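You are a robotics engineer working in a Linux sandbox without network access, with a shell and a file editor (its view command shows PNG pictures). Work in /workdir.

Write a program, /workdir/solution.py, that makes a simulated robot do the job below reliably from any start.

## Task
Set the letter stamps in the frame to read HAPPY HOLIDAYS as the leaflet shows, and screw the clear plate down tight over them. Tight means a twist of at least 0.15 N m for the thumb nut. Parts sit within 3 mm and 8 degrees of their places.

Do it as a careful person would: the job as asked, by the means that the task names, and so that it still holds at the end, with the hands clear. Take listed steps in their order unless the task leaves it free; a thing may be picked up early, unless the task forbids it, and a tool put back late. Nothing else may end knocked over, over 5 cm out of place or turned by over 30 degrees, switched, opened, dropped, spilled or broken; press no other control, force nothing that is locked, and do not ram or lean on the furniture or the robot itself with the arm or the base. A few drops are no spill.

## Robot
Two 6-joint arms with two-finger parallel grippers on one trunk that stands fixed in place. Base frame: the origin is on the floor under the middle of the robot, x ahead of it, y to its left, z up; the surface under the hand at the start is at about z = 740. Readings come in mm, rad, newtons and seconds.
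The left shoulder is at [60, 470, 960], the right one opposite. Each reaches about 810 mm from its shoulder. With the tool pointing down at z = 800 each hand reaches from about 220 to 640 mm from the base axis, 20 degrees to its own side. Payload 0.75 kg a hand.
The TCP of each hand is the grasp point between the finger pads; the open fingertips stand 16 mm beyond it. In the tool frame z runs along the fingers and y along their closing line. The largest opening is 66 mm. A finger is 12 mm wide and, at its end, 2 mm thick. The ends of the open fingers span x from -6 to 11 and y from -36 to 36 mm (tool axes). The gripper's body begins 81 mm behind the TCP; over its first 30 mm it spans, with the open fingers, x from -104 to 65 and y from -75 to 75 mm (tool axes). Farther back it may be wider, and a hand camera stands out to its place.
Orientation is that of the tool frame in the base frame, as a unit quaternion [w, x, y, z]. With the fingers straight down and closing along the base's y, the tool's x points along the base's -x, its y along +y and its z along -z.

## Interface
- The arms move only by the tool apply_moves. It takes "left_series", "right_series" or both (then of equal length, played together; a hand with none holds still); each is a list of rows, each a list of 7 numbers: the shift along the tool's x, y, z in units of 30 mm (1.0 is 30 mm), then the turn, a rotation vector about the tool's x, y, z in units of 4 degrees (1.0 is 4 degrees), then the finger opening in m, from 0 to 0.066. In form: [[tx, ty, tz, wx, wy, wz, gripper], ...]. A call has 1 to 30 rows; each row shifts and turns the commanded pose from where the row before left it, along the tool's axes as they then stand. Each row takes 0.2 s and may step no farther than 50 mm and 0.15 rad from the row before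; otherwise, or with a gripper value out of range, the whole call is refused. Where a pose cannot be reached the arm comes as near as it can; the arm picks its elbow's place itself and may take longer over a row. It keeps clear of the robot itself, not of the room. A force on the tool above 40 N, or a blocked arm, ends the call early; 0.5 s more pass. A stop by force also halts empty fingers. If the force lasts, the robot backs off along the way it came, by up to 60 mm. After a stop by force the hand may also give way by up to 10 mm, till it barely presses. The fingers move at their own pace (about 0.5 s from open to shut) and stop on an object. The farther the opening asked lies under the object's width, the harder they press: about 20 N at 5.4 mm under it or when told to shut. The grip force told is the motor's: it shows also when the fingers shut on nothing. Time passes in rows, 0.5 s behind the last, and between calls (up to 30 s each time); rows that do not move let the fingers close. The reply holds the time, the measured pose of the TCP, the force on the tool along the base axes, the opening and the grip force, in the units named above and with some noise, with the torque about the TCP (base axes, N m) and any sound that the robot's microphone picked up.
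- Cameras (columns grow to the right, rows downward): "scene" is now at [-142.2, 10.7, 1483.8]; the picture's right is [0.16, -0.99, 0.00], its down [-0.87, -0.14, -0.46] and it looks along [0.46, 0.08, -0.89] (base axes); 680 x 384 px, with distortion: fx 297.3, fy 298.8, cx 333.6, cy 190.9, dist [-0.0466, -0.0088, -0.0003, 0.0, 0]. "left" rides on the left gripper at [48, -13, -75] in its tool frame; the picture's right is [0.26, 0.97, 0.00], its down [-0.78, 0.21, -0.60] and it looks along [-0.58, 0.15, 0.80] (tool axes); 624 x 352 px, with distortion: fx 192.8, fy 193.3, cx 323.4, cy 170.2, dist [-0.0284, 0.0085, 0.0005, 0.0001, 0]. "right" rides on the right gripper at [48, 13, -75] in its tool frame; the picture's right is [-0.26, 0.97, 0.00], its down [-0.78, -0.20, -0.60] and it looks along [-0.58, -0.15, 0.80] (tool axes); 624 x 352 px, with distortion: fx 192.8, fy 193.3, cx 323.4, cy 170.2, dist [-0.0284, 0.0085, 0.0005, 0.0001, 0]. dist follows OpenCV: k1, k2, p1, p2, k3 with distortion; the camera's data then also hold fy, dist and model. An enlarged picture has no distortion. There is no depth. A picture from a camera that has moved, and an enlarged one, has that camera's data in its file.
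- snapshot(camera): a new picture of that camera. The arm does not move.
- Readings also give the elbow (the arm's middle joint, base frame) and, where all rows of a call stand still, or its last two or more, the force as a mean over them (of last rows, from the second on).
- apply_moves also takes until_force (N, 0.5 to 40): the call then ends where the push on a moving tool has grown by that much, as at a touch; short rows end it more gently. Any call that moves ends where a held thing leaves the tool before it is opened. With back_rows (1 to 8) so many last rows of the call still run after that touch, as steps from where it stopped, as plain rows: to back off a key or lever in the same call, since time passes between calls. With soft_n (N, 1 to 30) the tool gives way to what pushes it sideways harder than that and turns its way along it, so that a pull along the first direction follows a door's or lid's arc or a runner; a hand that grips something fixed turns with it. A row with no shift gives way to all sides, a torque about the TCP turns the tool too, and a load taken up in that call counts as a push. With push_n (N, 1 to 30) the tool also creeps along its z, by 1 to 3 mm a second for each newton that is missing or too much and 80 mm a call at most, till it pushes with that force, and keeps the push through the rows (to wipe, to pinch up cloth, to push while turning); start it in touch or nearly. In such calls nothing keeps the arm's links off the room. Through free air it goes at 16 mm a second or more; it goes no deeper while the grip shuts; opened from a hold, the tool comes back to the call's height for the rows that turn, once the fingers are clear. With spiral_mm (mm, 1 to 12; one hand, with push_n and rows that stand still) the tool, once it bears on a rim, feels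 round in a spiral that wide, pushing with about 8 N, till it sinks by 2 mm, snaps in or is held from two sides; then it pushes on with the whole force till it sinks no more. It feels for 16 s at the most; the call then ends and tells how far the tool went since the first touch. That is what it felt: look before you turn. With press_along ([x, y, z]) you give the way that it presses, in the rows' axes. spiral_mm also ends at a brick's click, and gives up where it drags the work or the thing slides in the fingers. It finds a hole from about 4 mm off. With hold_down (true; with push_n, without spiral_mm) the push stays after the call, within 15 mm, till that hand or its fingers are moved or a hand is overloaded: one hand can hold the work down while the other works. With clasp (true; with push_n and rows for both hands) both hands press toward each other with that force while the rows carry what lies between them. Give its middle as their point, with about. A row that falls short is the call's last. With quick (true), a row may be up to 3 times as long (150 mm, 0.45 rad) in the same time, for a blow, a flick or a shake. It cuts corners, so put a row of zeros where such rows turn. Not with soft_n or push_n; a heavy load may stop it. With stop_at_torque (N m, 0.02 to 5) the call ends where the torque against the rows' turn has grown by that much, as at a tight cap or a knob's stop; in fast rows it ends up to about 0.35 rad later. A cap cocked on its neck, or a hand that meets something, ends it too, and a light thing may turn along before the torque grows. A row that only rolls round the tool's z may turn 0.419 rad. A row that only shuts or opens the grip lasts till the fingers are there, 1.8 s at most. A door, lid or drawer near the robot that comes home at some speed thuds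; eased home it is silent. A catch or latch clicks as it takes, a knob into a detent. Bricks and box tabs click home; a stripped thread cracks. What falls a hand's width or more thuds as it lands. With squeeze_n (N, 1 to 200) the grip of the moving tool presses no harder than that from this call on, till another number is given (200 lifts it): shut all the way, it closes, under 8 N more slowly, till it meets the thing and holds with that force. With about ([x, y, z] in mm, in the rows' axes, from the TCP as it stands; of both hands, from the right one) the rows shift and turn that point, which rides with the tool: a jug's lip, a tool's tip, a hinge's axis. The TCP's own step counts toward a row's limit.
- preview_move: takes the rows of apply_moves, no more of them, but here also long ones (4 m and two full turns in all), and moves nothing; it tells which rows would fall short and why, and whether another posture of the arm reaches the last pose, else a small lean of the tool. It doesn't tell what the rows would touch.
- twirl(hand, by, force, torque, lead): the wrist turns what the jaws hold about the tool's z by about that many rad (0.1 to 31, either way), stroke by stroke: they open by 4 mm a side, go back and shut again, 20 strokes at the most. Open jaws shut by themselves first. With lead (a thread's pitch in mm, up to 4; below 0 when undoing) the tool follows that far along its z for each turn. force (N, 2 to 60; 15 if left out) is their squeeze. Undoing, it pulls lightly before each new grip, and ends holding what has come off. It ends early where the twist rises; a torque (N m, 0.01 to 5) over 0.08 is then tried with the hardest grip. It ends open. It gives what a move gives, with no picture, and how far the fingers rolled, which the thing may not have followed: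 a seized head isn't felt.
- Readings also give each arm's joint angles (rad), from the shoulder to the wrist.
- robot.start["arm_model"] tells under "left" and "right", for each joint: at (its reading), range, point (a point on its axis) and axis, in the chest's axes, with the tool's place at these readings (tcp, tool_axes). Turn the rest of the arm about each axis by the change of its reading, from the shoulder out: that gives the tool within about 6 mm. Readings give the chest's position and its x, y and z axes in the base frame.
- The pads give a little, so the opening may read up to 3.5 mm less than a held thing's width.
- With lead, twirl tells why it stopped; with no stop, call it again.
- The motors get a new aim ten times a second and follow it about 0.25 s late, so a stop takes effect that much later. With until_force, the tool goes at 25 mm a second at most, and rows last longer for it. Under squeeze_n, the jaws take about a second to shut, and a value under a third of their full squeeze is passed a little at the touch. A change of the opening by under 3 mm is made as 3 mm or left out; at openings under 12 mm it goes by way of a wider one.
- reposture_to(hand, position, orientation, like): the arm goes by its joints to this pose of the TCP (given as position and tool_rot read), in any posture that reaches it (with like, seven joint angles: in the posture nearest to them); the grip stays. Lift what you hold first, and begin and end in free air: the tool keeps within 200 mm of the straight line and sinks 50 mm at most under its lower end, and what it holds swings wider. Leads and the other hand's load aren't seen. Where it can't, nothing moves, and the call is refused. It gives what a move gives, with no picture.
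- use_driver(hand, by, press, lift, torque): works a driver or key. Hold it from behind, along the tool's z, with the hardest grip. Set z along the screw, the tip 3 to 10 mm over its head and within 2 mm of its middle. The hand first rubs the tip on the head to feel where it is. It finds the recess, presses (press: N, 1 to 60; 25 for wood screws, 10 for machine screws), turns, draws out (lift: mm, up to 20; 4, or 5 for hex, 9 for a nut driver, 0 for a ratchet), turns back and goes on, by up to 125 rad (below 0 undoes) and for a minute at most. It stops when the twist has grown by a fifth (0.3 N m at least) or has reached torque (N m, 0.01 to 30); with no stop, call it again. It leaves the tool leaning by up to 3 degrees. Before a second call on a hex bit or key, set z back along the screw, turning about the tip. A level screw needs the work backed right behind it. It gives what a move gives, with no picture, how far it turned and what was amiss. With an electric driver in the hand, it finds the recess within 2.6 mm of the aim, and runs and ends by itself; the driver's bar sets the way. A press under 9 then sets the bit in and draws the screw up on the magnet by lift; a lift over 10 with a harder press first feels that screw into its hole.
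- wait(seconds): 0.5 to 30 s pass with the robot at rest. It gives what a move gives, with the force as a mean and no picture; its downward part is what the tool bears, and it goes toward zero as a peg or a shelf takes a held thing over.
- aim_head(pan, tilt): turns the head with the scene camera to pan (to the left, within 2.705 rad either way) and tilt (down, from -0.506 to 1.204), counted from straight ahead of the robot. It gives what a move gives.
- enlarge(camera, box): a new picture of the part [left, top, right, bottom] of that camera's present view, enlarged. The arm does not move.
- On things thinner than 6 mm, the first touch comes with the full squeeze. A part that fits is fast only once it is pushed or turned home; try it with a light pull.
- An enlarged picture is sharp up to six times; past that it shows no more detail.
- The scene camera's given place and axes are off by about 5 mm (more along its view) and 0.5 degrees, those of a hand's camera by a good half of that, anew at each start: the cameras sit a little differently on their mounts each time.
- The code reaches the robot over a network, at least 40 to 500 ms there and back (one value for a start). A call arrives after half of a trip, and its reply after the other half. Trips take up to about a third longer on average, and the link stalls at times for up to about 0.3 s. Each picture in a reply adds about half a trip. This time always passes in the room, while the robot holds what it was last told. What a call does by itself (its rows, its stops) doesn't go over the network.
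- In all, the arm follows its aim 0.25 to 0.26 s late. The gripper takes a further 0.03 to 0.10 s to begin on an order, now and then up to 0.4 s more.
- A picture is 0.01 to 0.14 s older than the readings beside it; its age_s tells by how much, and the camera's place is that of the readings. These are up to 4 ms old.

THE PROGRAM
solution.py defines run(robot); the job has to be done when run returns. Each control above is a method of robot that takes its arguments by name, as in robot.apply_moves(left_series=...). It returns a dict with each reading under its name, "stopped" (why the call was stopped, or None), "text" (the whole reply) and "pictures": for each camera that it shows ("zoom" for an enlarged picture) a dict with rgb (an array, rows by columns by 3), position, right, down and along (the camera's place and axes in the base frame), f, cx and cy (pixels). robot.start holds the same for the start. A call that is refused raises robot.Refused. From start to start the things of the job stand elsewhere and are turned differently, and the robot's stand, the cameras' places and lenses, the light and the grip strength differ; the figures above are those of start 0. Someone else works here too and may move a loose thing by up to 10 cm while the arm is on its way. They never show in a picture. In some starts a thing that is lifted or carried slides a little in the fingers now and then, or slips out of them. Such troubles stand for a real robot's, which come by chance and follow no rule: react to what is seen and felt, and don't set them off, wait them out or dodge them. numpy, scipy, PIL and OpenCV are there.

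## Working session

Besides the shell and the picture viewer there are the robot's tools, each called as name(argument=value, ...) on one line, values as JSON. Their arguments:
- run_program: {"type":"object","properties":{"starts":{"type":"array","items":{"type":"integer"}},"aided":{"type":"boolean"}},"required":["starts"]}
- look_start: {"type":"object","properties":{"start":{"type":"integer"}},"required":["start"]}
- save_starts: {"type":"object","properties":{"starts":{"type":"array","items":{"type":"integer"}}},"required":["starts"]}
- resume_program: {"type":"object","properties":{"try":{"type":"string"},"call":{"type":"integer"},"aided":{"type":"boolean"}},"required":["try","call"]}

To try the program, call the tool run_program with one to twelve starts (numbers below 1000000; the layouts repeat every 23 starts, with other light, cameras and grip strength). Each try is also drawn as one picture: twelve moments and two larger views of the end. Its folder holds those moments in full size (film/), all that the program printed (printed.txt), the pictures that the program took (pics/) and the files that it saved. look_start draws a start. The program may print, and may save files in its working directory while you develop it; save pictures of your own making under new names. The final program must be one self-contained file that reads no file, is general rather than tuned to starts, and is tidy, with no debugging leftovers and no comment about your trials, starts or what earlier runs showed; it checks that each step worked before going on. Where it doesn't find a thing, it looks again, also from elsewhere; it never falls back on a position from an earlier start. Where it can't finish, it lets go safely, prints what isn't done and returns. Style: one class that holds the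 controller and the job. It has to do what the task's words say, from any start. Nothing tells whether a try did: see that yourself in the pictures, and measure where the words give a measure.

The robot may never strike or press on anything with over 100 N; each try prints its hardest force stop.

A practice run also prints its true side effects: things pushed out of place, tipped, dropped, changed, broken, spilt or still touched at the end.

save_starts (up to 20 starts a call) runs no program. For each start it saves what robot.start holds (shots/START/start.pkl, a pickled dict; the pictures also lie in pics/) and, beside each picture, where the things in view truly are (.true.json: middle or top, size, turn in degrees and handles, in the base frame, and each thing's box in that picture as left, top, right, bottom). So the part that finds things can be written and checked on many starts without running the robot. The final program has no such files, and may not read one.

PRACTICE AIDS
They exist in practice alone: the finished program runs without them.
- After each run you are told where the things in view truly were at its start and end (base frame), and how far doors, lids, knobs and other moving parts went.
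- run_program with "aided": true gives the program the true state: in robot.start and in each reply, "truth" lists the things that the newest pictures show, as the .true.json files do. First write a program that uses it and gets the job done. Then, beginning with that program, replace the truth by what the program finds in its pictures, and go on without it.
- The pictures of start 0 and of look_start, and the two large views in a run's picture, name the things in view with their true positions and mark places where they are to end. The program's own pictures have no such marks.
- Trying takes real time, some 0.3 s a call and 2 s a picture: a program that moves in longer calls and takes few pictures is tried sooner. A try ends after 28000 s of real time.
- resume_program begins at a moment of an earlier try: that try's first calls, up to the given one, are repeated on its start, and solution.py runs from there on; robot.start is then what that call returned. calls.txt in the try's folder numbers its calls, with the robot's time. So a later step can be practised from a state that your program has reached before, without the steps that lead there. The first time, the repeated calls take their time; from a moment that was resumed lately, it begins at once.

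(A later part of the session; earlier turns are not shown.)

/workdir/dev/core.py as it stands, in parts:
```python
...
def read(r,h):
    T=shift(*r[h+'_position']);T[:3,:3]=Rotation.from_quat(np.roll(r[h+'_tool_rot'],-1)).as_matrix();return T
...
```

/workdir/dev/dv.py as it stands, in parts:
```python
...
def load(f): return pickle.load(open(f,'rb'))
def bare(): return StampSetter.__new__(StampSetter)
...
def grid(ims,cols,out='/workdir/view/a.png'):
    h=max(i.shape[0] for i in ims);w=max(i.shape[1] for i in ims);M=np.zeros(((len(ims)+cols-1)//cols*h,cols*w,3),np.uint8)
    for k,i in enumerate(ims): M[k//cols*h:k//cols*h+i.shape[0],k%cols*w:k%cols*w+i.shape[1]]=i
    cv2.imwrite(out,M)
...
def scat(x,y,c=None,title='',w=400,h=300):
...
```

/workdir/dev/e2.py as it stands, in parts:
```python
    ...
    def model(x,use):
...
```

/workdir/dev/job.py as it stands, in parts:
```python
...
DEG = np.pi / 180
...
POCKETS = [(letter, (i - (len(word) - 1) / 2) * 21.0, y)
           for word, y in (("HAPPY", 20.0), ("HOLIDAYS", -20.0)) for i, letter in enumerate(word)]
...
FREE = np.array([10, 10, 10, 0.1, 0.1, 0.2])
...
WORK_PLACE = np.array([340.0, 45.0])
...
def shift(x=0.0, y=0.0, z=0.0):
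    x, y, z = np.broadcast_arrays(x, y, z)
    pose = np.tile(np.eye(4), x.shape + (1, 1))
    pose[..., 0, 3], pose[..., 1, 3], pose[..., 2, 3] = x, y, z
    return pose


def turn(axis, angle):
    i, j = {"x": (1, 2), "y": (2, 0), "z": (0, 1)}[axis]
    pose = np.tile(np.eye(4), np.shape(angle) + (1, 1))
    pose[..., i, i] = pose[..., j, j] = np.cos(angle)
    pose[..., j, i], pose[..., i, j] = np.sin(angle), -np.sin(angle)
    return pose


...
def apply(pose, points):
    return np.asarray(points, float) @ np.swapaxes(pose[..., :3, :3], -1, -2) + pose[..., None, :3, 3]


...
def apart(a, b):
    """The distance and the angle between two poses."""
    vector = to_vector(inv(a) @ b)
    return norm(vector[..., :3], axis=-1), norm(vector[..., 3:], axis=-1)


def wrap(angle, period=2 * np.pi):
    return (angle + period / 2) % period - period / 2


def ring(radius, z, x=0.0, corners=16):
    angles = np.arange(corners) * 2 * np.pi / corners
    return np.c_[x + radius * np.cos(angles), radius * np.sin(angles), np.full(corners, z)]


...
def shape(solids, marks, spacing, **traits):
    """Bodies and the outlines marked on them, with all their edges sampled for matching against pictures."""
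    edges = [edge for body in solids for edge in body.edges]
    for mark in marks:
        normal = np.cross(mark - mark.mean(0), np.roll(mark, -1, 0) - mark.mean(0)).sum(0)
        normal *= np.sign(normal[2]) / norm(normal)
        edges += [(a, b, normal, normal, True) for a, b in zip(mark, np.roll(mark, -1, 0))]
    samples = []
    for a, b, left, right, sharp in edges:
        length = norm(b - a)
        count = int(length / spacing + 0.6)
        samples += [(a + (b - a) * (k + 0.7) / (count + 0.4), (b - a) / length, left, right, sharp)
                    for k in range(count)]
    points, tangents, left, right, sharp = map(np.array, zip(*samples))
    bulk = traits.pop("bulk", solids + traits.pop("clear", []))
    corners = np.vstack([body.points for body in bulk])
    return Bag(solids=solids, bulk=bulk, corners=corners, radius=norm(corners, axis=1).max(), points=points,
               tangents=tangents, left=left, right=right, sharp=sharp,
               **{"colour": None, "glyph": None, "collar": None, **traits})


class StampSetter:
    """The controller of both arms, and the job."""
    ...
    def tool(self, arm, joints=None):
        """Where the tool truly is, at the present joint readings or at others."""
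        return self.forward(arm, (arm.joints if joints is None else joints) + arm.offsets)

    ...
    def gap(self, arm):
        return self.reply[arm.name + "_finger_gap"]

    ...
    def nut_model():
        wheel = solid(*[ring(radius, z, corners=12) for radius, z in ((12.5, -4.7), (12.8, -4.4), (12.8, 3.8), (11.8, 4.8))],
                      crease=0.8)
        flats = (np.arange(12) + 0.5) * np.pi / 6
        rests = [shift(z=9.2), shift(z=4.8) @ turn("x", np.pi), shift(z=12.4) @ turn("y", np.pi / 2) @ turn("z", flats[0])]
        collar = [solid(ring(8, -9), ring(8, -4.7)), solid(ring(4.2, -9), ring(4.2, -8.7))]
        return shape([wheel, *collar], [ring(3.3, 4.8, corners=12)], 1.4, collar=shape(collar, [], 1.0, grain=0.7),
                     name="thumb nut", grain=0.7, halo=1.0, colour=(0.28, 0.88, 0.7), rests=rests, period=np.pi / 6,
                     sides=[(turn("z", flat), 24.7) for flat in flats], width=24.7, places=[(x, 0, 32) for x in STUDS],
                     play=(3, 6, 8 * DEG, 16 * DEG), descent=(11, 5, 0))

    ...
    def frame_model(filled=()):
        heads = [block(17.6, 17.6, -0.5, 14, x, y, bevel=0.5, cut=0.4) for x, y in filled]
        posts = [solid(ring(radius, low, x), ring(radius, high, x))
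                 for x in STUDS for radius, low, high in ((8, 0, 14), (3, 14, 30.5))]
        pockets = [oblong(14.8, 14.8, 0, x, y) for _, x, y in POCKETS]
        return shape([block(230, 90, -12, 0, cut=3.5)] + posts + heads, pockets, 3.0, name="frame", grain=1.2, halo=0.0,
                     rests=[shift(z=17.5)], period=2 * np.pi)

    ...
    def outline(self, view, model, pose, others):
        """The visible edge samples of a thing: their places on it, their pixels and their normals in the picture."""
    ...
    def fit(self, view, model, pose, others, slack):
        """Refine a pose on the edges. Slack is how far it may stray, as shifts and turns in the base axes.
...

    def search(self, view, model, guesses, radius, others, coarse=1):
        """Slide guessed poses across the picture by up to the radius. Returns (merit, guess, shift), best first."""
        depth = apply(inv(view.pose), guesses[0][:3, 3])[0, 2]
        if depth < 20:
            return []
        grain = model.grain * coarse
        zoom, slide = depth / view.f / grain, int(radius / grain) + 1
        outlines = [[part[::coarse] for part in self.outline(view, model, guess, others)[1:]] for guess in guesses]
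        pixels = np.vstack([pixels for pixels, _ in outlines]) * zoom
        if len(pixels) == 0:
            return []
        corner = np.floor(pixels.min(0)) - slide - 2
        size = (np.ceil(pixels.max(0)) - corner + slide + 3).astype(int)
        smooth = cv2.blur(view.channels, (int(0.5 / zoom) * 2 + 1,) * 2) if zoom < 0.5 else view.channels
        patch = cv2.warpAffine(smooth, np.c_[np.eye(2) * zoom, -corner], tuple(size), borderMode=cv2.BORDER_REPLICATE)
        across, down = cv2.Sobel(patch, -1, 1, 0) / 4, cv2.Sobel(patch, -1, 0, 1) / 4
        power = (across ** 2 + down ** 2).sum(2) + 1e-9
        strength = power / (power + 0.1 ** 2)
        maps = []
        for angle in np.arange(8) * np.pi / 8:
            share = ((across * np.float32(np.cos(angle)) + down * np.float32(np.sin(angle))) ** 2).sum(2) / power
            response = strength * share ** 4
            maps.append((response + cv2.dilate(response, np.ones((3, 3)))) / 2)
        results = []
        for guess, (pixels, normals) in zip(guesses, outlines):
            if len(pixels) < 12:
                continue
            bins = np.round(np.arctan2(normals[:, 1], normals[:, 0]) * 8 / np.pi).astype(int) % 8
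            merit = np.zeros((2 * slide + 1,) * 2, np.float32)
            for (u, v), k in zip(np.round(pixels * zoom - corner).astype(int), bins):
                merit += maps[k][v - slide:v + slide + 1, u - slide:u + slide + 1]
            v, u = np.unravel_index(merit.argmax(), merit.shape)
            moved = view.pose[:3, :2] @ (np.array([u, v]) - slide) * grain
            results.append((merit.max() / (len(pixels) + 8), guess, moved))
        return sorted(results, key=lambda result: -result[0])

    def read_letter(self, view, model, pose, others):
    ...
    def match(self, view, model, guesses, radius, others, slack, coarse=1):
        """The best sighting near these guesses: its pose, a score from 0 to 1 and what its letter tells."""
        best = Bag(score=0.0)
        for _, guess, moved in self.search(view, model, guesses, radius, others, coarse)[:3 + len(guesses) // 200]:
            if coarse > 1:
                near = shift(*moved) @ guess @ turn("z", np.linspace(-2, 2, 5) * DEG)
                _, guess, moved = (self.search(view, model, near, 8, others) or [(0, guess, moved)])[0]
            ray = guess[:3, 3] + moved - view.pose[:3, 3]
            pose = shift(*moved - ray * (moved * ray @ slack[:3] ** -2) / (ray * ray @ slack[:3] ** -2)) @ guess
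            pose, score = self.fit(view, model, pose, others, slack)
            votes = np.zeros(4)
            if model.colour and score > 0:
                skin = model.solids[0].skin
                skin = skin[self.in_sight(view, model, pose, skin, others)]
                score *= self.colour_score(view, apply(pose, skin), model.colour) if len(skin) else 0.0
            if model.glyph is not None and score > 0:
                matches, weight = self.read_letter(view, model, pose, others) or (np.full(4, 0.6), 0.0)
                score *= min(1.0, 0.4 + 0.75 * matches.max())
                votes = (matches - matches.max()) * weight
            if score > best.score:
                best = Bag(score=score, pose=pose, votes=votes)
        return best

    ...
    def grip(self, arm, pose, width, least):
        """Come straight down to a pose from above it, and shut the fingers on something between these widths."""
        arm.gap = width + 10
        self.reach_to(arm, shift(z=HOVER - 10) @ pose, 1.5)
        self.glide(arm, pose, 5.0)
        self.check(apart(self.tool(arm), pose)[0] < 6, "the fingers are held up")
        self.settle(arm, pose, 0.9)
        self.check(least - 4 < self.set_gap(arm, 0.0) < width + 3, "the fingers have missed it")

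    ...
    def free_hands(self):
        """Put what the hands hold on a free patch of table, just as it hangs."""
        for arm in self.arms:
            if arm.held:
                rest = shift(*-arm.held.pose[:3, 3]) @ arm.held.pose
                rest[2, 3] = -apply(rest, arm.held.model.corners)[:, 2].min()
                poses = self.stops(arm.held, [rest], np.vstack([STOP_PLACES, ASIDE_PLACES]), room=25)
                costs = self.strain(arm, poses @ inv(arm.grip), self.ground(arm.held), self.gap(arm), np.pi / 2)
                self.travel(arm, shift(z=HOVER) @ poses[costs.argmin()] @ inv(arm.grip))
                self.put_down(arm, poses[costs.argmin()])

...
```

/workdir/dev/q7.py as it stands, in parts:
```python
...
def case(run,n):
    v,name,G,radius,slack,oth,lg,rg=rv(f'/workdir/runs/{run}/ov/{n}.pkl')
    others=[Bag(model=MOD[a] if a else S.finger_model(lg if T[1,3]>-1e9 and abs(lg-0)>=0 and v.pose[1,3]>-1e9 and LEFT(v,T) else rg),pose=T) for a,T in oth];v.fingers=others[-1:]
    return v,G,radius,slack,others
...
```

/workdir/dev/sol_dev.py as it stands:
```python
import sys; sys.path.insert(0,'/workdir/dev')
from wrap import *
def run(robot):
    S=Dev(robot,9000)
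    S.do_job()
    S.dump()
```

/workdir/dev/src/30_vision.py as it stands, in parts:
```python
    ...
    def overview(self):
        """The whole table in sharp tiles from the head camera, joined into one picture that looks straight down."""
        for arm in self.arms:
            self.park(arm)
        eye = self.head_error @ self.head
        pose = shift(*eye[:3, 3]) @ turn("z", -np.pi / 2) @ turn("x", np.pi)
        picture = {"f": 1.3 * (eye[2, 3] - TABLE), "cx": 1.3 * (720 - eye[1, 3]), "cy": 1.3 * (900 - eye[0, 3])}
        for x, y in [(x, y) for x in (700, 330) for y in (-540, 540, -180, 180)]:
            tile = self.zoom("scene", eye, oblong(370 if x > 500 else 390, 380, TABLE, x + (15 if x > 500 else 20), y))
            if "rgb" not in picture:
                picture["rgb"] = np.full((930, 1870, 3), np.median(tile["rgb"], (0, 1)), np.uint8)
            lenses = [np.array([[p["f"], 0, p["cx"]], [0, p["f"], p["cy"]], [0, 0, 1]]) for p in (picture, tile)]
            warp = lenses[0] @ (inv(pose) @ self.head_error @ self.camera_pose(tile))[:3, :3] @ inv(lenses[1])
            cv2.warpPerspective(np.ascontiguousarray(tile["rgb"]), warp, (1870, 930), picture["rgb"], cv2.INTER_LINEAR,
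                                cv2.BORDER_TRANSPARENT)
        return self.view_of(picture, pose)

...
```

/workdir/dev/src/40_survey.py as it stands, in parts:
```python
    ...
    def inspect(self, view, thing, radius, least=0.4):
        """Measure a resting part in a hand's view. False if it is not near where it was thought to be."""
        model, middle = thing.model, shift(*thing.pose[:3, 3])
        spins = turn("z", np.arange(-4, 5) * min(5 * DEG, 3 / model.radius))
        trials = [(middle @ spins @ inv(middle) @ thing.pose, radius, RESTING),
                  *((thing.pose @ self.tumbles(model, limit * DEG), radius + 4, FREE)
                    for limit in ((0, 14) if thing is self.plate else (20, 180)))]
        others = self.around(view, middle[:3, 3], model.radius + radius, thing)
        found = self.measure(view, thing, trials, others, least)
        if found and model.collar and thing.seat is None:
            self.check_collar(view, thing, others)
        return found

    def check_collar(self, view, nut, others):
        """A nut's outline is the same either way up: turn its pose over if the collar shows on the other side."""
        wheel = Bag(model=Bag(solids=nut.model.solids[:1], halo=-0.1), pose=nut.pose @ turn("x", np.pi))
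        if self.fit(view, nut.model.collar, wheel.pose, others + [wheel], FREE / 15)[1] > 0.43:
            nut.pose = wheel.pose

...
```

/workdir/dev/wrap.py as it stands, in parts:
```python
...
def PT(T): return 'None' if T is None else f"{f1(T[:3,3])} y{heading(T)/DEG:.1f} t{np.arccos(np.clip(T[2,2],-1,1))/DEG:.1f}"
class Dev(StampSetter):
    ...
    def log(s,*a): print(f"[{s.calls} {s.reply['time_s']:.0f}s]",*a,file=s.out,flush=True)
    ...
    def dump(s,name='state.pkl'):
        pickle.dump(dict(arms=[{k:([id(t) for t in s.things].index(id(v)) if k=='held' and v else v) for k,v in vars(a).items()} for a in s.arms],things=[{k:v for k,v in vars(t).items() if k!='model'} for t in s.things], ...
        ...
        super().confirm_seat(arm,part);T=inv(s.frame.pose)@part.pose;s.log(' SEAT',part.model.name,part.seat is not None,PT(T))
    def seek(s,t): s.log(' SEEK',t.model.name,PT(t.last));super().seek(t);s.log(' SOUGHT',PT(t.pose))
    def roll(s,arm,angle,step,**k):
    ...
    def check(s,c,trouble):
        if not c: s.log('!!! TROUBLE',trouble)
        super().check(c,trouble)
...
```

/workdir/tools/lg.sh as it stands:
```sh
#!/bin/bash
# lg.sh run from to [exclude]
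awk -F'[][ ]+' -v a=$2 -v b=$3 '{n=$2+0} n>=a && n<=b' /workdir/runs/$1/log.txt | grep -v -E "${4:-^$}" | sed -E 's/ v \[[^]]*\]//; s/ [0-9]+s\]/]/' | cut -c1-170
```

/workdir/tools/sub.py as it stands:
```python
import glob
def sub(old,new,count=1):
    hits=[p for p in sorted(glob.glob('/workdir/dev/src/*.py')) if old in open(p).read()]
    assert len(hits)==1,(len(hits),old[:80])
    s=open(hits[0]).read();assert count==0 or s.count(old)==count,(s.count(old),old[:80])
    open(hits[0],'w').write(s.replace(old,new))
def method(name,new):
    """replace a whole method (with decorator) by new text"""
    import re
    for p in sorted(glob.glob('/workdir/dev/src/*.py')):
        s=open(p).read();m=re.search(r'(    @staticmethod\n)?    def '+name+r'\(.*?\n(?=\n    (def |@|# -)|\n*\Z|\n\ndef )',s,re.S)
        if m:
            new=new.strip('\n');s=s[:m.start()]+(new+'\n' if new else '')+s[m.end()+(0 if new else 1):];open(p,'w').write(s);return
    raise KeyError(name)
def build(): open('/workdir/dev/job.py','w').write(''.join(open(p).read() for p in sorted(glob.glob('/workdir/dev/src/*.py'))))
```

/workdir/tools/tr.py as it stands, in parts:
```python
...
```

View /workdir/view/a.png

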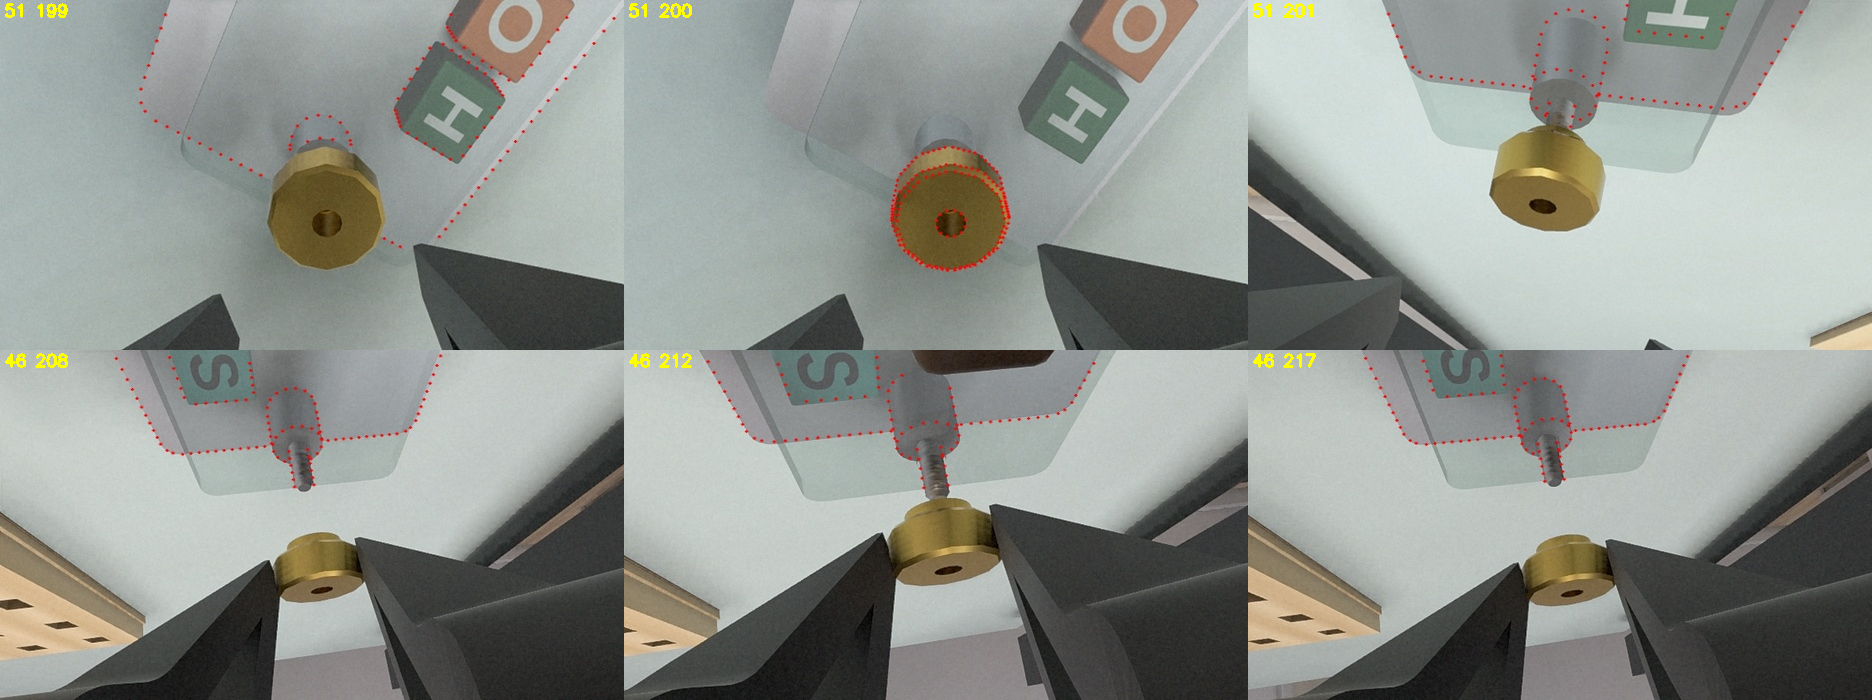

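```bash
cd /workdir; cat > /tmp/e.py <<'E'
import sys; sys.path.insert(0,'/workdir/tools')
from sub import *
sub('''    def search(self, view, model, guesses, radius, others, coarse=1):
        """Slide guessed poses across the picture by up to the radius. Returns (merit, guess, shift), best first."""
        depth = apply(inv(view.pose), guesses[0][:3, 3])[0, 2]
        if depth < 20:
            return []
        grain = model.grain * coarse
        zoom, slide = depth / view.f / grain, int(radius / grain) + 1
        outlines = [[part[::coarse] for part in self.outline(view, model, guess, others)[1:]] for guess in guesses]
        pixels = np.vstack([pixels for pixels, _ in outlines]) * zoom
        if len(pixels) == 0:
            return []
''','''    def search(self, view, model, guesses, radius, others, slack, coarse=1):
        """Slide guessed poses across the picture by up to the radius. Returns each one's best place, the best of all first."""
        outlines = [[part[::coarse] for part in self.outline(view, model, guess, others)] for guess in guesses]
        shown = np.vstack([apply(guess, points) for guess, (points, _, _) in zip(guesses, outlines)])
        if len(shown) == 0:
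            return []
        sight, grain = shown.mean(0) - view.pose[:3, 3], model.grain * coarse
        zoom, slide = max(sight @ view.pose[:3, 2], 20) / view.f / grain, int(radius / grain) + 1
        pixels = np.vstack([pixels for _, pixels, _ in outlines]) * zoom
''')
sub("for guess, (pixels, normals) in zip(guesses, outlines):","for guess, (_, pixels, normals) in zip(guesses, outlines):")
sub('''            results.append((merit.max() / (len(pixels) + 8), guess, moved))
        return sorted(results, key=lambda result: -result[0])
''','''            ray = sight + moved
            moved -= ray * (moved * ray @ slack[:3] ** -2) / (ray * ray @ slack[:3] ** -2)
            results.append((merit.max() / (len(pixels) + 8), shift(*moved) @ guess))
        return [pose for _, pose in sorted(results, key=lambda result: -result[0])]
''')
sub('''        for _, guess, moved in self.search(view, model, guesses, radius, others, coarse)[:3 + len(guesses) // 200]:
            if coarse > 1:
                near = shift(*moved) @ guess @ turn("z", np.linspace(-2, 2, 5) * DEG)
                _, guess, moved = (self.search(view, model, near, 8, others) or [(0, guess, moved)])[0]
            ray = guess[:3, 3] + moved - view.pose[:3, 3]
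            pose = shift(*moved - ray * (moved * ray @ slack[:3] ** -2) / (ray * ray @ slack[:3] ** -2)) @ guess
''','''        for pose in self.search(view, model, guesses, radius, others, slack, coarse)[:3 + len(guesses) // 200]:
            if coarse > 1:
                near = pose @ turn("z", np.linspace(-2, 2, 5) * DEG)
                pose = next(iter(self.search(view, model, near, 8, others, slack)), pose)
''')
build()
E
cp dev/job.py dev/job_old.py; python3 /tmp/e.py; cd dev; cat > r7.py <<'E'
from dv import *
import re,job_old
from q7 import case
cv2.setNumThreads(1)
S=bare();O=job_old.StampSetter.__new__(job_old.StampSetter)
FULL=S.frame_model([(x,y) for _,x,y in POCKETS]);R=[]
for st in sys.argv[1:]:
    run=f'031_start{st}';on=False;last=None
    for l in open(f'/workdir/runs/{run}/log.txt'):
        on|='===== set_part clear' in l
        g=re.search(r'^\[(\d+) .* m(\d+) frame (0\.\d+)',l)
        if not(on and g) or g[1]==last: continue
        last=g[1];v,G,radius,slack,others=case(run,int(g[2]))
        a=S.match(v,FULL,G,radius,others,slack);g0=G[len(G)//2]
        R.append((st,g[2],float(g[3]),a.score,*(a.pose[:3,3]-g0[:3,3] if a.score else [0,0,0])))
        if abs(a.score-float(g[3]))>.06 or a.score<.5: print(R[-1][:2],np.array(R[-1][2:]))
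A=np.array([r[2:] for r in R]);print(len(A),A[:,:2].mean(0))
E
python3 r7.py 46 47 48 49 50 51 > /tmp/a.txt & python3 r7.py 52 53 54 55 56 57 > /tmp/b.txt; wait; cat /tmp/a.txt /tmp/b.txt
```

```text
('46', '212') [ 0.    0.74  2.44 -0.06  0.23]
('46', '217') [ 0.    0.75  0.01 -0.1   0.33]
('48', '173') [ 0.74  0.85  0.13 -0.06  0.4 ]
('51', '201') [ 0.    0.74  0.43 -1.32  0.87]
('51', '205') [ 0.    0.78  0.97 -1.77  1.09]
('51', '209') [ 0.    0.79  1.07 -1.62  1.09]
('51', '213') [ 0.    0.77  0.94 -1.44  1.24]
('51', '217') [ 0.    0.78  0.98 -1.57  1.14]
('51', '221') [ 0.    0.77  0.94 -1.47  0.99]
('51', '225') [ 0.    0.75  0.93 -1.62  0.91]
('51', '229') [ 0.    0.78  0.91 -1.75  1.06]
('51', '233') [ 0.    0.77  0.92 -1.6   0.93]
('51', '237') [ 0.    0.76  0.9  -1.72  1.14]
('51', '241') [ 0.    0.79  1.16 -1.59  1.26]
('51', '245') [ 0.    0.77  0.95 -1.64  1.06]
('51', '249') [ 0.    0.78  0.92 -1.63  1.24]
77 [0.64 0.79]
('54', '236') [ 0.64  0.81 -2.31  0.37 -3.69]
('54', '241') [ 0.35  0.74 -0.7  -0.33 -3.23]
('56', '227') [0.58 0.85 0.61 3.2  0.89]
69 [0.78 0.79]
```

```bash
cd /workdir/dev; cat > r8.py <<'E'
from dv import *
import re
from q7 import case
cv2.setNumThreads(1)
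S=bare();m=S.nut_model();R=[]
hole=shape([],[ring(3.3,4.8,corners=12)],.7,grain=.7,bulk=m.solids)
for run in sys.argv[2:]:
    last=None;k=0
    for l in open(f'/workdir/runs/{run}/log.txt'):
        g=re.search(r'^\[(\d+) .* m(\d+) thumb nut (0\.\d+) \[([^\]]*)\] y\S+ t(\S+)',l)
        if not g or g[1]==last or float(g[3])<.4 or 30<float(g[5])<150: continue
        last=g[1];n=int(g[2]);k+=1
        down=run=='028_start6' and 244<n<316 or run=='031_start46' and 222<=n<=231
        if not down and eval(g[4])[2]>760 and k%3 and (run,n)!=('031_start51',200): continue
        v,G,radius,slack,others=case(run,n);a=S.match(v,m,G,radius,others,slack)
        if not a.score: continue
        up=a.pose if a.pose[2,2]>0 else a.pose@turn('x',np.pi)
        wheel=Bag(model=Bag(solids=m.solids[:1],halo=-.1),pose=up@turn('x',np.pi))
        c=S.fit(v,m.collar,wheel.pose,others+[wheel],FREE/15)[1];h=S.fit(v,hole,up,others,FREE/15)[1]
        under=S.fit(v,m.collar,up,others+[wheel],FREE/15)[1]
        e=apply(inv(up),v.pose[:3,3])[0]
        R.append((run,n,down,c,h,under,np.arccos(e[2]/norm(e))/DEG,up[2,3]))
pickle.dump(R,open(f'r8_{sys.argv[1]}.pkl','wb'))
E
python3 r8.py a 028_start6 031_start{46,47,48,49,50} & python3 r8.py b 031_start{51,52,53,54,55,56,57}; wait; python3 - <<'E'
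from dv import *
R=load('r8_a.pkl')+load('r8_b.pkl');A=np.array([r[2:] for r in R],float)
grid([scat(A[:,1],A[:,2],A[:,0],'collar vs hole'),scat(A[:,4],A[:,1],A[:,0],'angle vs collar'),scat(A[:,4],A[:,2],A[:,0],'angle vs hole'),scat(A[:,4],A[:,1]-A[:,2],A[:,0],'angle vs diff')],4)
for r in R:
    if r[2] and (r[3]-r[4]<.2) or not r[2] and (r[3]>.4 or r[3]>r[4]): print(r[:3],np.array(r[3:]))
print(len(R),A[:,0].sum())
E
```

```text
('028_start6', 245, True) [  0.56   0.37   0.    42.82 745.6 ]
('028_start6', 247, True) [  0.57   0.48   0.67  56.81 814.08]
('028_start6', 251, True) [  0.56   0.53   0.63  56.9  798.99]
('028_start6', 258, True) [  0.53   0.5    0.    40.11 780.85]
('028_start6', 262, True) [  0.72   0.65   0.    22.78 783.66]
('028_start6', 264, True) [  0.57   0.56   0.    32.12 817.48]
('028_start6', 265, True) [  0.61   0.6    0.    32.06 783.7 ]
('028_start6', 266, True) [  0.52   0.56   0.    23.05 746.1 ]
('028_start6', 267, True) [  0.58   0.62   0.    31.8  779.76]
('028_start6', 268, True) [  0.61   0.54   0.    35.79 814.65]
('028_start6', 270, True) [  0.6    0.6    0.    35.78 801.54]
('028_start6', 273, True) [  0.59   0.78   0.    24.82 783.48]
('028_start6', 277, True) [  0.62   0.79   0.    24.05 783.2 ]
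('028_start6', 278, True) [  0.56   0.69   0.    24.19 783.39]
('028_start6', 279, True) [  0.57   0.6    0.    32.25 817.65]
('028_start6', 280, True) [  0.66   0.49   0.    31.86 782.58]
('028_start6', 281, True) [  0.69   0.6    0.    22.51 745.64]
('028_start6', 282, True) [  0.6    0.49   0.    30.96 779.01]
('028_start6', 283, True) [  0.67   0.67   0.    31.65 816.72]
('028_start6', 287, True) [  0.64   0.66   0.    31.68 801.11]
('028_start6', 294, True) [  0.68   0.62   0.    21.54 782.76]
('028_start6', 298, True) [  0.69   0.62   0.    23.22 782.59]
('028_start6', 299, True) [  0.62   0.57   0.    23.68 783.42]
('028_start6', 300, True) [  0.6    0.57   0.    31.68 817.36]
('028_start6', 301, True) [  0.63   0.53   0.    33.11 782.18]
('028_start6', 302, True) [  0.58   0.57   0.    22.84 745.92]
('028_start6', 303, True) [  0.58   0.6    0.    31.62 780.38]
('028_start6', 304, True) [  0.64   0.75   0.    31.24 816.74]
('028_start6', 306, True) [  0.63   0.71   0.    31.31 801.42]
('028_start6', 311, True) [  0.73   0.66   0.    21.25 782.67]
('028_start6', 313, True) [  0.64   0.61   0.    23.11 782.48]
('028_start6', 314, True) [  0.64   0.5    0.    23.24 783.31]
('028_start6', 315, True) [  0.6    0.55   0.    32.51 817.16]
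('031_start46', 197, False) [  0.48   0.91   0.    29.66 790.4 ]
('031_start46', 200, False) [  0.44   0.94   0.    29.52 788.01]
('031_start46', 222, True) [  0.62   0.55   0.    43.47 746.3 ]
('031_start46', 223, True) [  0.67   0.67   0.    15.39 746.14]
('031_start46', 224, True) [  0.61   0.71   0.    19.39 777.34]
('031_start46', 225, True) [  0.67   0.74   0.    19.69 784.54]
('031_start46', 226, True) [  0.43   0.63   0.     8.26 741.8 ]
('031_start46', 229, True) [  0.42   0.58   0.    11.27 772.33]
('031_start46', 250, False) [  0.61   0.92   0.    30.13 790.82]
('031_start46', 253, False) [  0.55   0.91   0.    30.03 788.18]
('031_start47', 235, False) [  0.42   0.96   0.    28.15 790.53]
('031_start48', 183, False) [  0.45   0.85   0.    29.47 790.59]
('031_start48', 186, False) [  0.4    0.91   0.    28.8  788.1 ]
('031_start51', 193, False) [  0.45   0.9    0.    39.02 817.16]
('031_start51', 200, False) [  0.43   0.96   0.    28.91 793.33]
('031_start52', 21, False) [  0.43   0.95   0.    27.85 751.49]
('031_start52', 23, False) [  0.4    0.98   0.    39.63 785.81]
('031_start52', 201, False) [  0.47   0.96   0.    30.16 790.52]
('031_start52', 204, False) [  0.44   0.93   0.    30.34 787.81]
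('031_start52', 222, False) [  0.46   0.96   0.    28.46 790.5 ]
('031_start52', 225, False) [  0.51   0.94   0.    28.24 788.11]
('031_start55', 196, False) [  0.4    0.99   0.    30.39 788.23]
('031_start55', 212, False) [  0.4    0.98   0.    29.93 790.48]
('031_start57', 228, False) [  0.41   0.88   0.    27.82 791.4 ]
199 41.0
```

View /workdir/view/a.png

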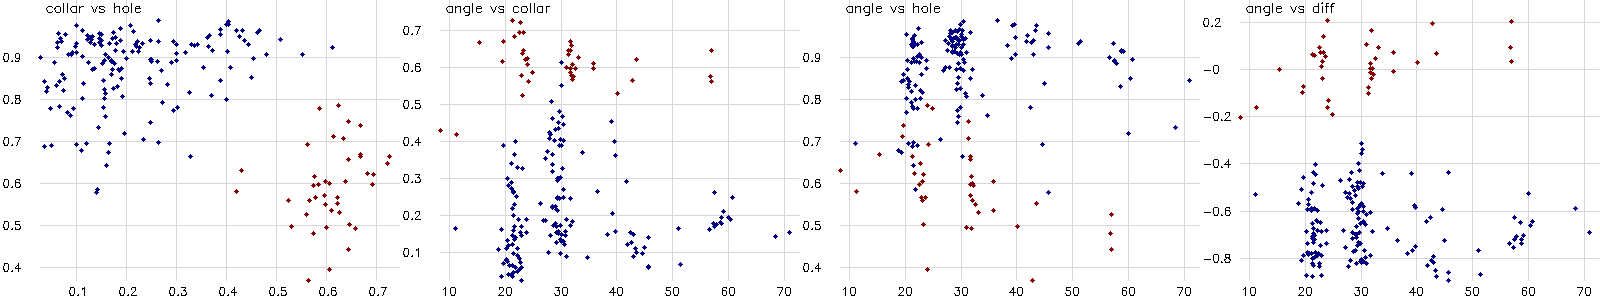

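```bash
cd /workdir; cat > /tmp/e.py <<'E'
import sys; sys.path.insert(0,'/workdir/tools')
from sub import *
method('check_collar','''
    def check_ends(self, view, nut, others):
        """A nut's outline is the same either way up: tell from the end that faces the camera which way it lies."""
        eye = apply(inv(nut.pose), view.pose[:3, 3])[0]
        plain = nut.pose @ turn("x", np.pi * (eye[2] < 0))
        turned = Bag(model=Bag(solids=nut.model.solids[:1], halo=-0.1), pose=plain @ turn("x", np.pi))
        _, hole = self.fit(view, nut.model.ends[0], plain, others, FREE / 15)
        _, collar = self.fit(view, nut.model.ends[1], turned.pose, others + [turned], FREE / 15)
        if abs(eye[2]) > 0.4 * norm(eye) and max(hole, collar) > 0.4:
            nut.pose = turned.pose if collar > hole - 0.26 else plain
''')
sub("""        if found and model.collar and thing.seat is None:
            self.check_collar(view, thing, others)""","""        if found and model.ends and thing.seat is None:
            self.check_ends(view, thing, others)""")
sub('"collar": None','"ends": None')
sub('''        return shape([wheel, *collar], [ring(3.3, 4.8, corners=12)], 1.4, collar=shape(collar, [], 1.0, grain=0.7),
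                     name="thumb nut",''','''        hole = ring(3.3, 4.8, corners=12)
        ends = shape([], [hole], 0.7, grain=0.7, bulk=[wheel]), shape(collar, [], 1.0, grain=0.7)
        return shape([wheel, *collar], [hole], 1.4, ends=ends,
                     name="thumb nut",''')
sub('''        """The whole table in sharp tiles from the head camera, joined into one picture that looks straight down."""
''','''        """The whole table in sharp tiles from the head camera, joined into one picture that looks straight down."""
        self.free_hands()
''')
sub('''"""Put what the hands hold on a free patch of table, just as it hangs."""''','''"""Put what the hands hold on a free patch of table, just as it hangs and best away from the frame."""''')
sub('''self.gap(arm), np.pi / 2)
''','''self.gap(arm), np.pi / 2)
                costs += 10 * (norm(poses[:, :2, 3] - WORK_PLACE, axis=1) < 250)
''')
build()
E
python3 /tmp/e.py; tools/lg.sh 031_start50 326 346 "gap" | head -30; echo; tools/lg.sh 031_start51 468 486 "gap" | head -24; echo;  tools/lg.sh 031_start52 488 506 "gap" | head -24
```

```text
[326]   sink 2.5 miss [0.2, -0.1, 0.4] F [2.2, 3.8, -1.2]
[327]   sink 2.5 miss [0.1, -0.6, 1.6] F [-1.5, -3.5, -1.8]
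[330]   m81 frame 0.81 [336.5, 48.0, 758.1] y-81.6 t0.0 d [0.1, -0.2, 0.6] 0.0
[330]   m82 stamp Y 0.95 [362.1, 9.2, 766.5] y-81.5 t1.3 d [-0.1, 0.8, 1.5] 1.5
[330]  SEAT stamp Y True [42.1, 19.7, 8.5] y0.1 t1.4
[330] ===== set_part stamp H (-73.5, -20.0, 7)
[330]  plan stamp H left lean 0 depth 3.5 w18  [-0.08, -0.26, 0.48, 0.03, 1.35, 0.01] 0.1s
[330]  plan stamp H left lean 0 depth 3.5 w18  [-0.08, -0.26, 0.48, 0.03, 1.35, 0.01] 0.1s
[336]   m83 stamp H 0.83 [642.9, 430.4, 763.7] y-7.2 t0.2 d [-0.7, 0.5, 0.7] 1.5
[336]  plan stamp H left lean -0 depth 3.5 w18  [-0.08, -0.27, 0.49, 0.04, 1.35, 0.04] 0.0s
[337]   settle 0 [0.9, 0.2, 1.0] -> [0.9, 0.2, 1.0] 0.44
[338] !!! TROUBLE the fingers are held up
[339]  plan stamp H left lean -0 depth 3.5 w18  [-0.08, -0.27, 0.49, 0.04, 1.35, 0.04] 0.0s
[339]  plan stamp H left lean -0 depth 3.5 w18  [-0.08, -0.27, 0.49, 0.04, 1.35, 0.04] 0.0s
[342]   m84 stamp H 0.82 [642.6, 430.3, 763.6] y-7.3 t0.2 d [-0.3, -0.1, -0.1] 0.0
[342]  plan stamp H left lean -0 depth 3.5 w18  [-0.08, -0.27, 0.49, 0.04, 1.35, 0.04] 0.0s
[343]   settle 0 [0.1, 1.0, -2.1] -> [0.1, 1.0, -2.1] 0.11

[469]   m153 frame 0.70 [337.9, 40.2, 757.7] y84.4 t0.0 d [-0.1, 0.3, 0.2] 0.1
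[469]   m154 frame 0.70 [337.9, 40.2, 757.7] y84.4 t0.0 d [-0.1, 0.3, 0.2] 0.1
[469]   m155 frame 0.70 [337.9, 40.2, 757.7] y84.4 t0.0 d [-0.1, 0.3, 0.2] 0.1
[469]   m156 stamp A 0.83 [360.8, 69.7, 764.8] y84.8 t2.6 d [-0.4, -0.7, 0.6] 2.6
[469]  SEAT stamp A True [31.6, -19.8, 7.1] y0.4 t2.6
[469] ===== set_part stamp Y (52.5, -20.0, 7)
[469]  plan stamp Y right lean 20 depth 0.5 w18  [0.73, -0.2, 0.34, -0.3, 1.43, 1.63] 0.6s
[469]  plan stamp Y right lean 20 depth 0.5 w18  [0.73, -0.2, 0.34, -0.3, 1.43, 1.63] 0.5s
[475]   m157 stamp Y 0.80 [541.1, -106.2, 770.0] y-43.4 t0.4 d [-1.1, -0.5, 0.3] 0.4
[475]  plan stamp Y right lean 20 depth 0.5 w18  [0.73, -0.21, 0.37, -0.29, 1.42, 1.63] 0.0s
[476]   settle 0 [0.5, -0.5, 2.1] -> [0.5, -0.5, 2.1] 0.17
[477] !!! TROUBLE the fingers are held up
[478]  plan stamp Y right lean 20 depth 0.5 w18  [0.73, -0.21, 0.37, -0.29, 1.42, 1.63] 0.0s
[478]  plan stamp Y right lean 20 depth 0.5 w18  [0.73, -0.21, 0.37, -0.29, 1.42, 1.63] 0.0s
[481]   m158 stamp Y 0.77 [541.2, -105.9, 770.3] y-43.4 t0.5 d [0.1, 0.3, 0.3] 0.1
[481]  plan stamp Y right lean 20 depth 0.5 w18  [0.73, -0.21, 0.37, -0.29, 1.41, 1.63] 0.0s
[482]   settle 0 [-0.5, 0.2, -0.0] -> [-0.5, 0.2, -0.0] 0.24
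[485]   settle 2 [1.9, 1.3, 2.3] -> [0.1, 0.1, -2.4] 0.69

[492] SURVEY 
[492]   overview m180
[492] ===== set_part stamp H (-42.0, 20.0, 7)
[492] ===== set_part stamp A (-21.0, 20.0, 7)
[492] ===== set_part stamp P (0.0, 20.0, 7)
[492] ===== set_part stamp P (21.0, 20.0, 7)
[492] ===== set_part stamp Y (42.0, 20.0, 7)
[492] ===== set_part stamp H (-73.5, -20.0, 7)
[492] ===== set_part stamp O (-52.5, -20.0, 7)
[492] ===== set_part stamp L (-31.5, -20.0, 7)
[492] ===== set_part stamp I (-10.5, -20.0, 7)
[492] ===== set_part stamp D (10.5, -20.0, 7)
[492] ===== set_part stamp A (31.5, -20.0, 7)
[492] ===== set_part stamp Y (52.5, -20.0, 7)
[492] ===== set_part stamp S (73.5, -20.0, 7)
[492] ===== set_part clear plate (0, 0, 32)
[492]  plan clear plate right lean 10 depth 3.5 w16  [0.35, -0.32, 0.55, 0.17, 1.28, -1.13] 0.0s
[492]  plan clear plate right lean 10 depth 3.5 w16  [0.35, -0.32, 0.55, 0.17, 1.28, -1.13] 0.0s
[496]   m181 clear plate 0.93 [609.5, -232.7, 778.8] y82.6 t0.4 d [-0.5, -0.0, 1.0] 0.5
[496]  plan clear plate right lean 10 depth 3.5 w16  [0.35, -0.32, 0.54, 0.17, 1.29, -1.12] 0.0s
[497]   settle 0 [0.8, -0.2, -0.8] -> [0.8, -0.2, -0.8] 0.16
[498] !!! TROUBLE the fingers are held up
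[499]  plan clear plate right lean 10 depth 3.5 w16  [0.35, -0.32, 0.54, 0.17, 1.29, -1.12] 0.0s
[499]  plan clear plate right lean 10 depth 3.5 w16  [0.35, -0.32, 0.54, 0.17, 1.29, -1.12] 0.0s
```

```bash
cd /workdir/dev; python3 - <<'E'
from dv import *
for run,calls in (('031_start50',(337,338,339,343,344)),('031_start51',(476,477,478,482,483)),('031_start52',(497,498,499,503,504))):
    tr,dr=load(f'/workdir/runs/{run}/trace.pkl')
    for c,k,kw,r in tr:
        if c in calls:
            a='left' if 'left_series' in kw else 'right'
            print(run[-2:],c,k,len(kw.get(a+'_series',[])),r[a+'_position'],r[a+'_wrist_force'],r[a+'_finger_gap'],[l[:140] for l in r['text'].split('\n') if 'short' in l or 'reach' in l])
E
```

```text
Traceback (most recent call last):
  File "<stdin>", line 7, in <module>
KeyError: 'text'
```

```bash
cd /workdir/dev; python3 - <<'E'
from dv import *
for run,calls in (('031_start50',(337,338,339,343,344)),('031_start51',(476,477,478,482,483)),('031_start52',(497,498,499,503,504))):
    tr,dr=load(f'/workdir/runs/{run}/trace.pkl');D={d['call']:d for d in dr}
    for c,k,kw,r in tr:
        if c in calls:
            a='left' if 'left_series' in kw else 'right';d=D.get(c)
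            print(run[-2:],c,len(kw.get(a+'_series',[])),r[a+'_position'],r[a+'_wrist_force'],r[a+'_finger_gap'],'lead',np.round((d['c'][-2]-d['q'])*1000)[1:3],'hold',np.round((d['c'][-1]-d['q'])*1000)[1:3],d['q'][1:3],d['c'][-2][1:3])
E
```

```text
50 337 4 [644.8, 429.2, 799.8] [-9.0, -0.5, -2.2] 27.9 lead [-11.   9.] hold [-37.   3.] [-0.3   0.46] [-0.31  0.47]
50 338 7 [642.6, 429.9, 767.7] [15.9, -1.7, -3.6] 27.9 lead [-14. -12.] hold [-39. -18.] [-0.26  0.5 ] [-0.27  0.49]
50 339 7 [641.7, 430.9, 799.4] [-0.5, -0.2, -1.8] 27.9 lead [-57. -23.] hold [-32. -17.] [-0.31  0.49] [-0.37  0.47]
50 343 4 [645.3, 428.3, 802.7] [-12.0, 1.3, -0.7] 27.9 lead [-3.  1.] hold [-28.  -5.] [-0.31  0.48] [-0.31  0.48]
50 344 8 [644.6, 427.9, 776.3] [-8.6, 0.8, -0.2] 27.9 lead [-2. -3.] hold [-28. -10.] [-0.27  0.5 ] [-0.28  0.49]
51 476 3 [539.6, -112.5, 807.8] [-0.3, -0.1, -0.3] 28.2 lead [-9.  3.] hold [-33.  -6.] [-0.24  0.35] [-0.25  0.35]
51 477 7 [537.2, -114.7, 774.1] [15.7, 14.5, -3.3] 28.2 lead [-22.  -2.] hold [-46. -10.] [-0.2   0.38] [-0.22  0.37]
51 478 7 [537.2, -114.9, 809.0] [-8.0, -7.9, -1.0] 28.2 lead [-46. -31.] hold [-22. -23.] [-0.25  0.37] [-0.3   0.34]
51 482 4 [540.7, -112.9, 810.2] [8.7, 7.6, -0.8] 28.2 lead [-17.  24.] hold [-41.  16.] [-0.24  0.33] [-0.25  0.36]
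51 483 8 [538.3, -114.2, 783.0] [8.6, 8.1, -0.2] 28.2 lead [  3. -24.] hold [-21. -32.] [-0.22  0.4 ] [-0.22  0.38]
52 497 4 [606.2, -233.3, 817.5] [-8.3, -3.2, -1.5] 26.0 lead [  1. -12.] hold [-27. -10.] [-0.35  0.52] [-0.35  0.51]
52 498 8 [605.1, -234.3, 786.0] [9.3, 3.3, -2.4] 26.0 lead [ -4. -11.] hold [-33. -20.] [-0.31  0.55] [-0.32  0.54]
52 499 7 [605.7, -234.1, 820.7] [9.4, 4.0, 0.3] 26.0 lead [-61.  -6.] hold [-34.   2.] [-0.35  0.51] [-0.41  0.51]
52 503 4 [606.4, -232.9, 816.9] [-7.1, -3.0, -0.1] 26.0 lead [-1. -2.] hold [-27. -10.] [-0.35  0.52] [-0.35  0.51]
52 504 8 [606.1, -232.8, 791.1] [6.4, 2.1, 0.3] 26.0 lead [ 1. -9.] hold [-25. -16.] [-0.32  0.55] [-0.32  0.54]
```

```bash
cd /workdir; cat > /tmp/e.py <<'E'
import sys; sys.path.insert(0,'/workdir/tools')
from sub import *
sub('self.check(apart(self.tool(arm), pose)[0] < 6, "the fingers are held up")','self.check(apart(self.tool(arm), shift(z=-2.5) @ pose)[0] < 8.5, "the fingers are held up")')
build()
E
python3 /tmp/e.py; cd dev; python3 - <<'E'
from dv import *
from q7 import case
S=bare();m=S.nut_model()
for run,n in (('031_start51',200),('031_start46',222),('031_start46',226),('031_start46',250)):
    v,G,radius,slack,others=case(run,n);a=S.match(v,m,G,radius,others,slack)
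    for k in(0,1):
        nut=Bag(model=m,pose=a.pose@turn('x',np.pi*k));S.check_ends(v,nut,others);print(run,n,k,round(nut.pose[2,2]),end='; ')
    print()
E
cd ..; python3 - <<'E'
import re
s=open('dev/wrap.py').read()
s=s.replace("    def seek(s,t):","    def check_ends(s,view,nut,others):\n        b=nut.pose;super().check_ends(view,nut,others)\n        if apart(b,nut.pose)[1]>1: s.log('  FLIPPED',PT(nut.pose))\n    def seek(s,t):")
open('dev/wrap.py','w').write(s)
s=open('tools/tr.py').read().replace('SEEK|','SEEK|FLIPPED|');open('tools/tr.py','w').write(s)
E
cp dev/sol_dev.py solution.py
```

```text
031_start51 200 0 1; 031_start51 200 1 1; 
031_start46 222 0 -1; 031_start46 222 1 -1; 
031_start46 226 0 -1; 031_start46 226 1 -1; 
031_start46 250 0 1; 031_start46 250 1 1; 
```

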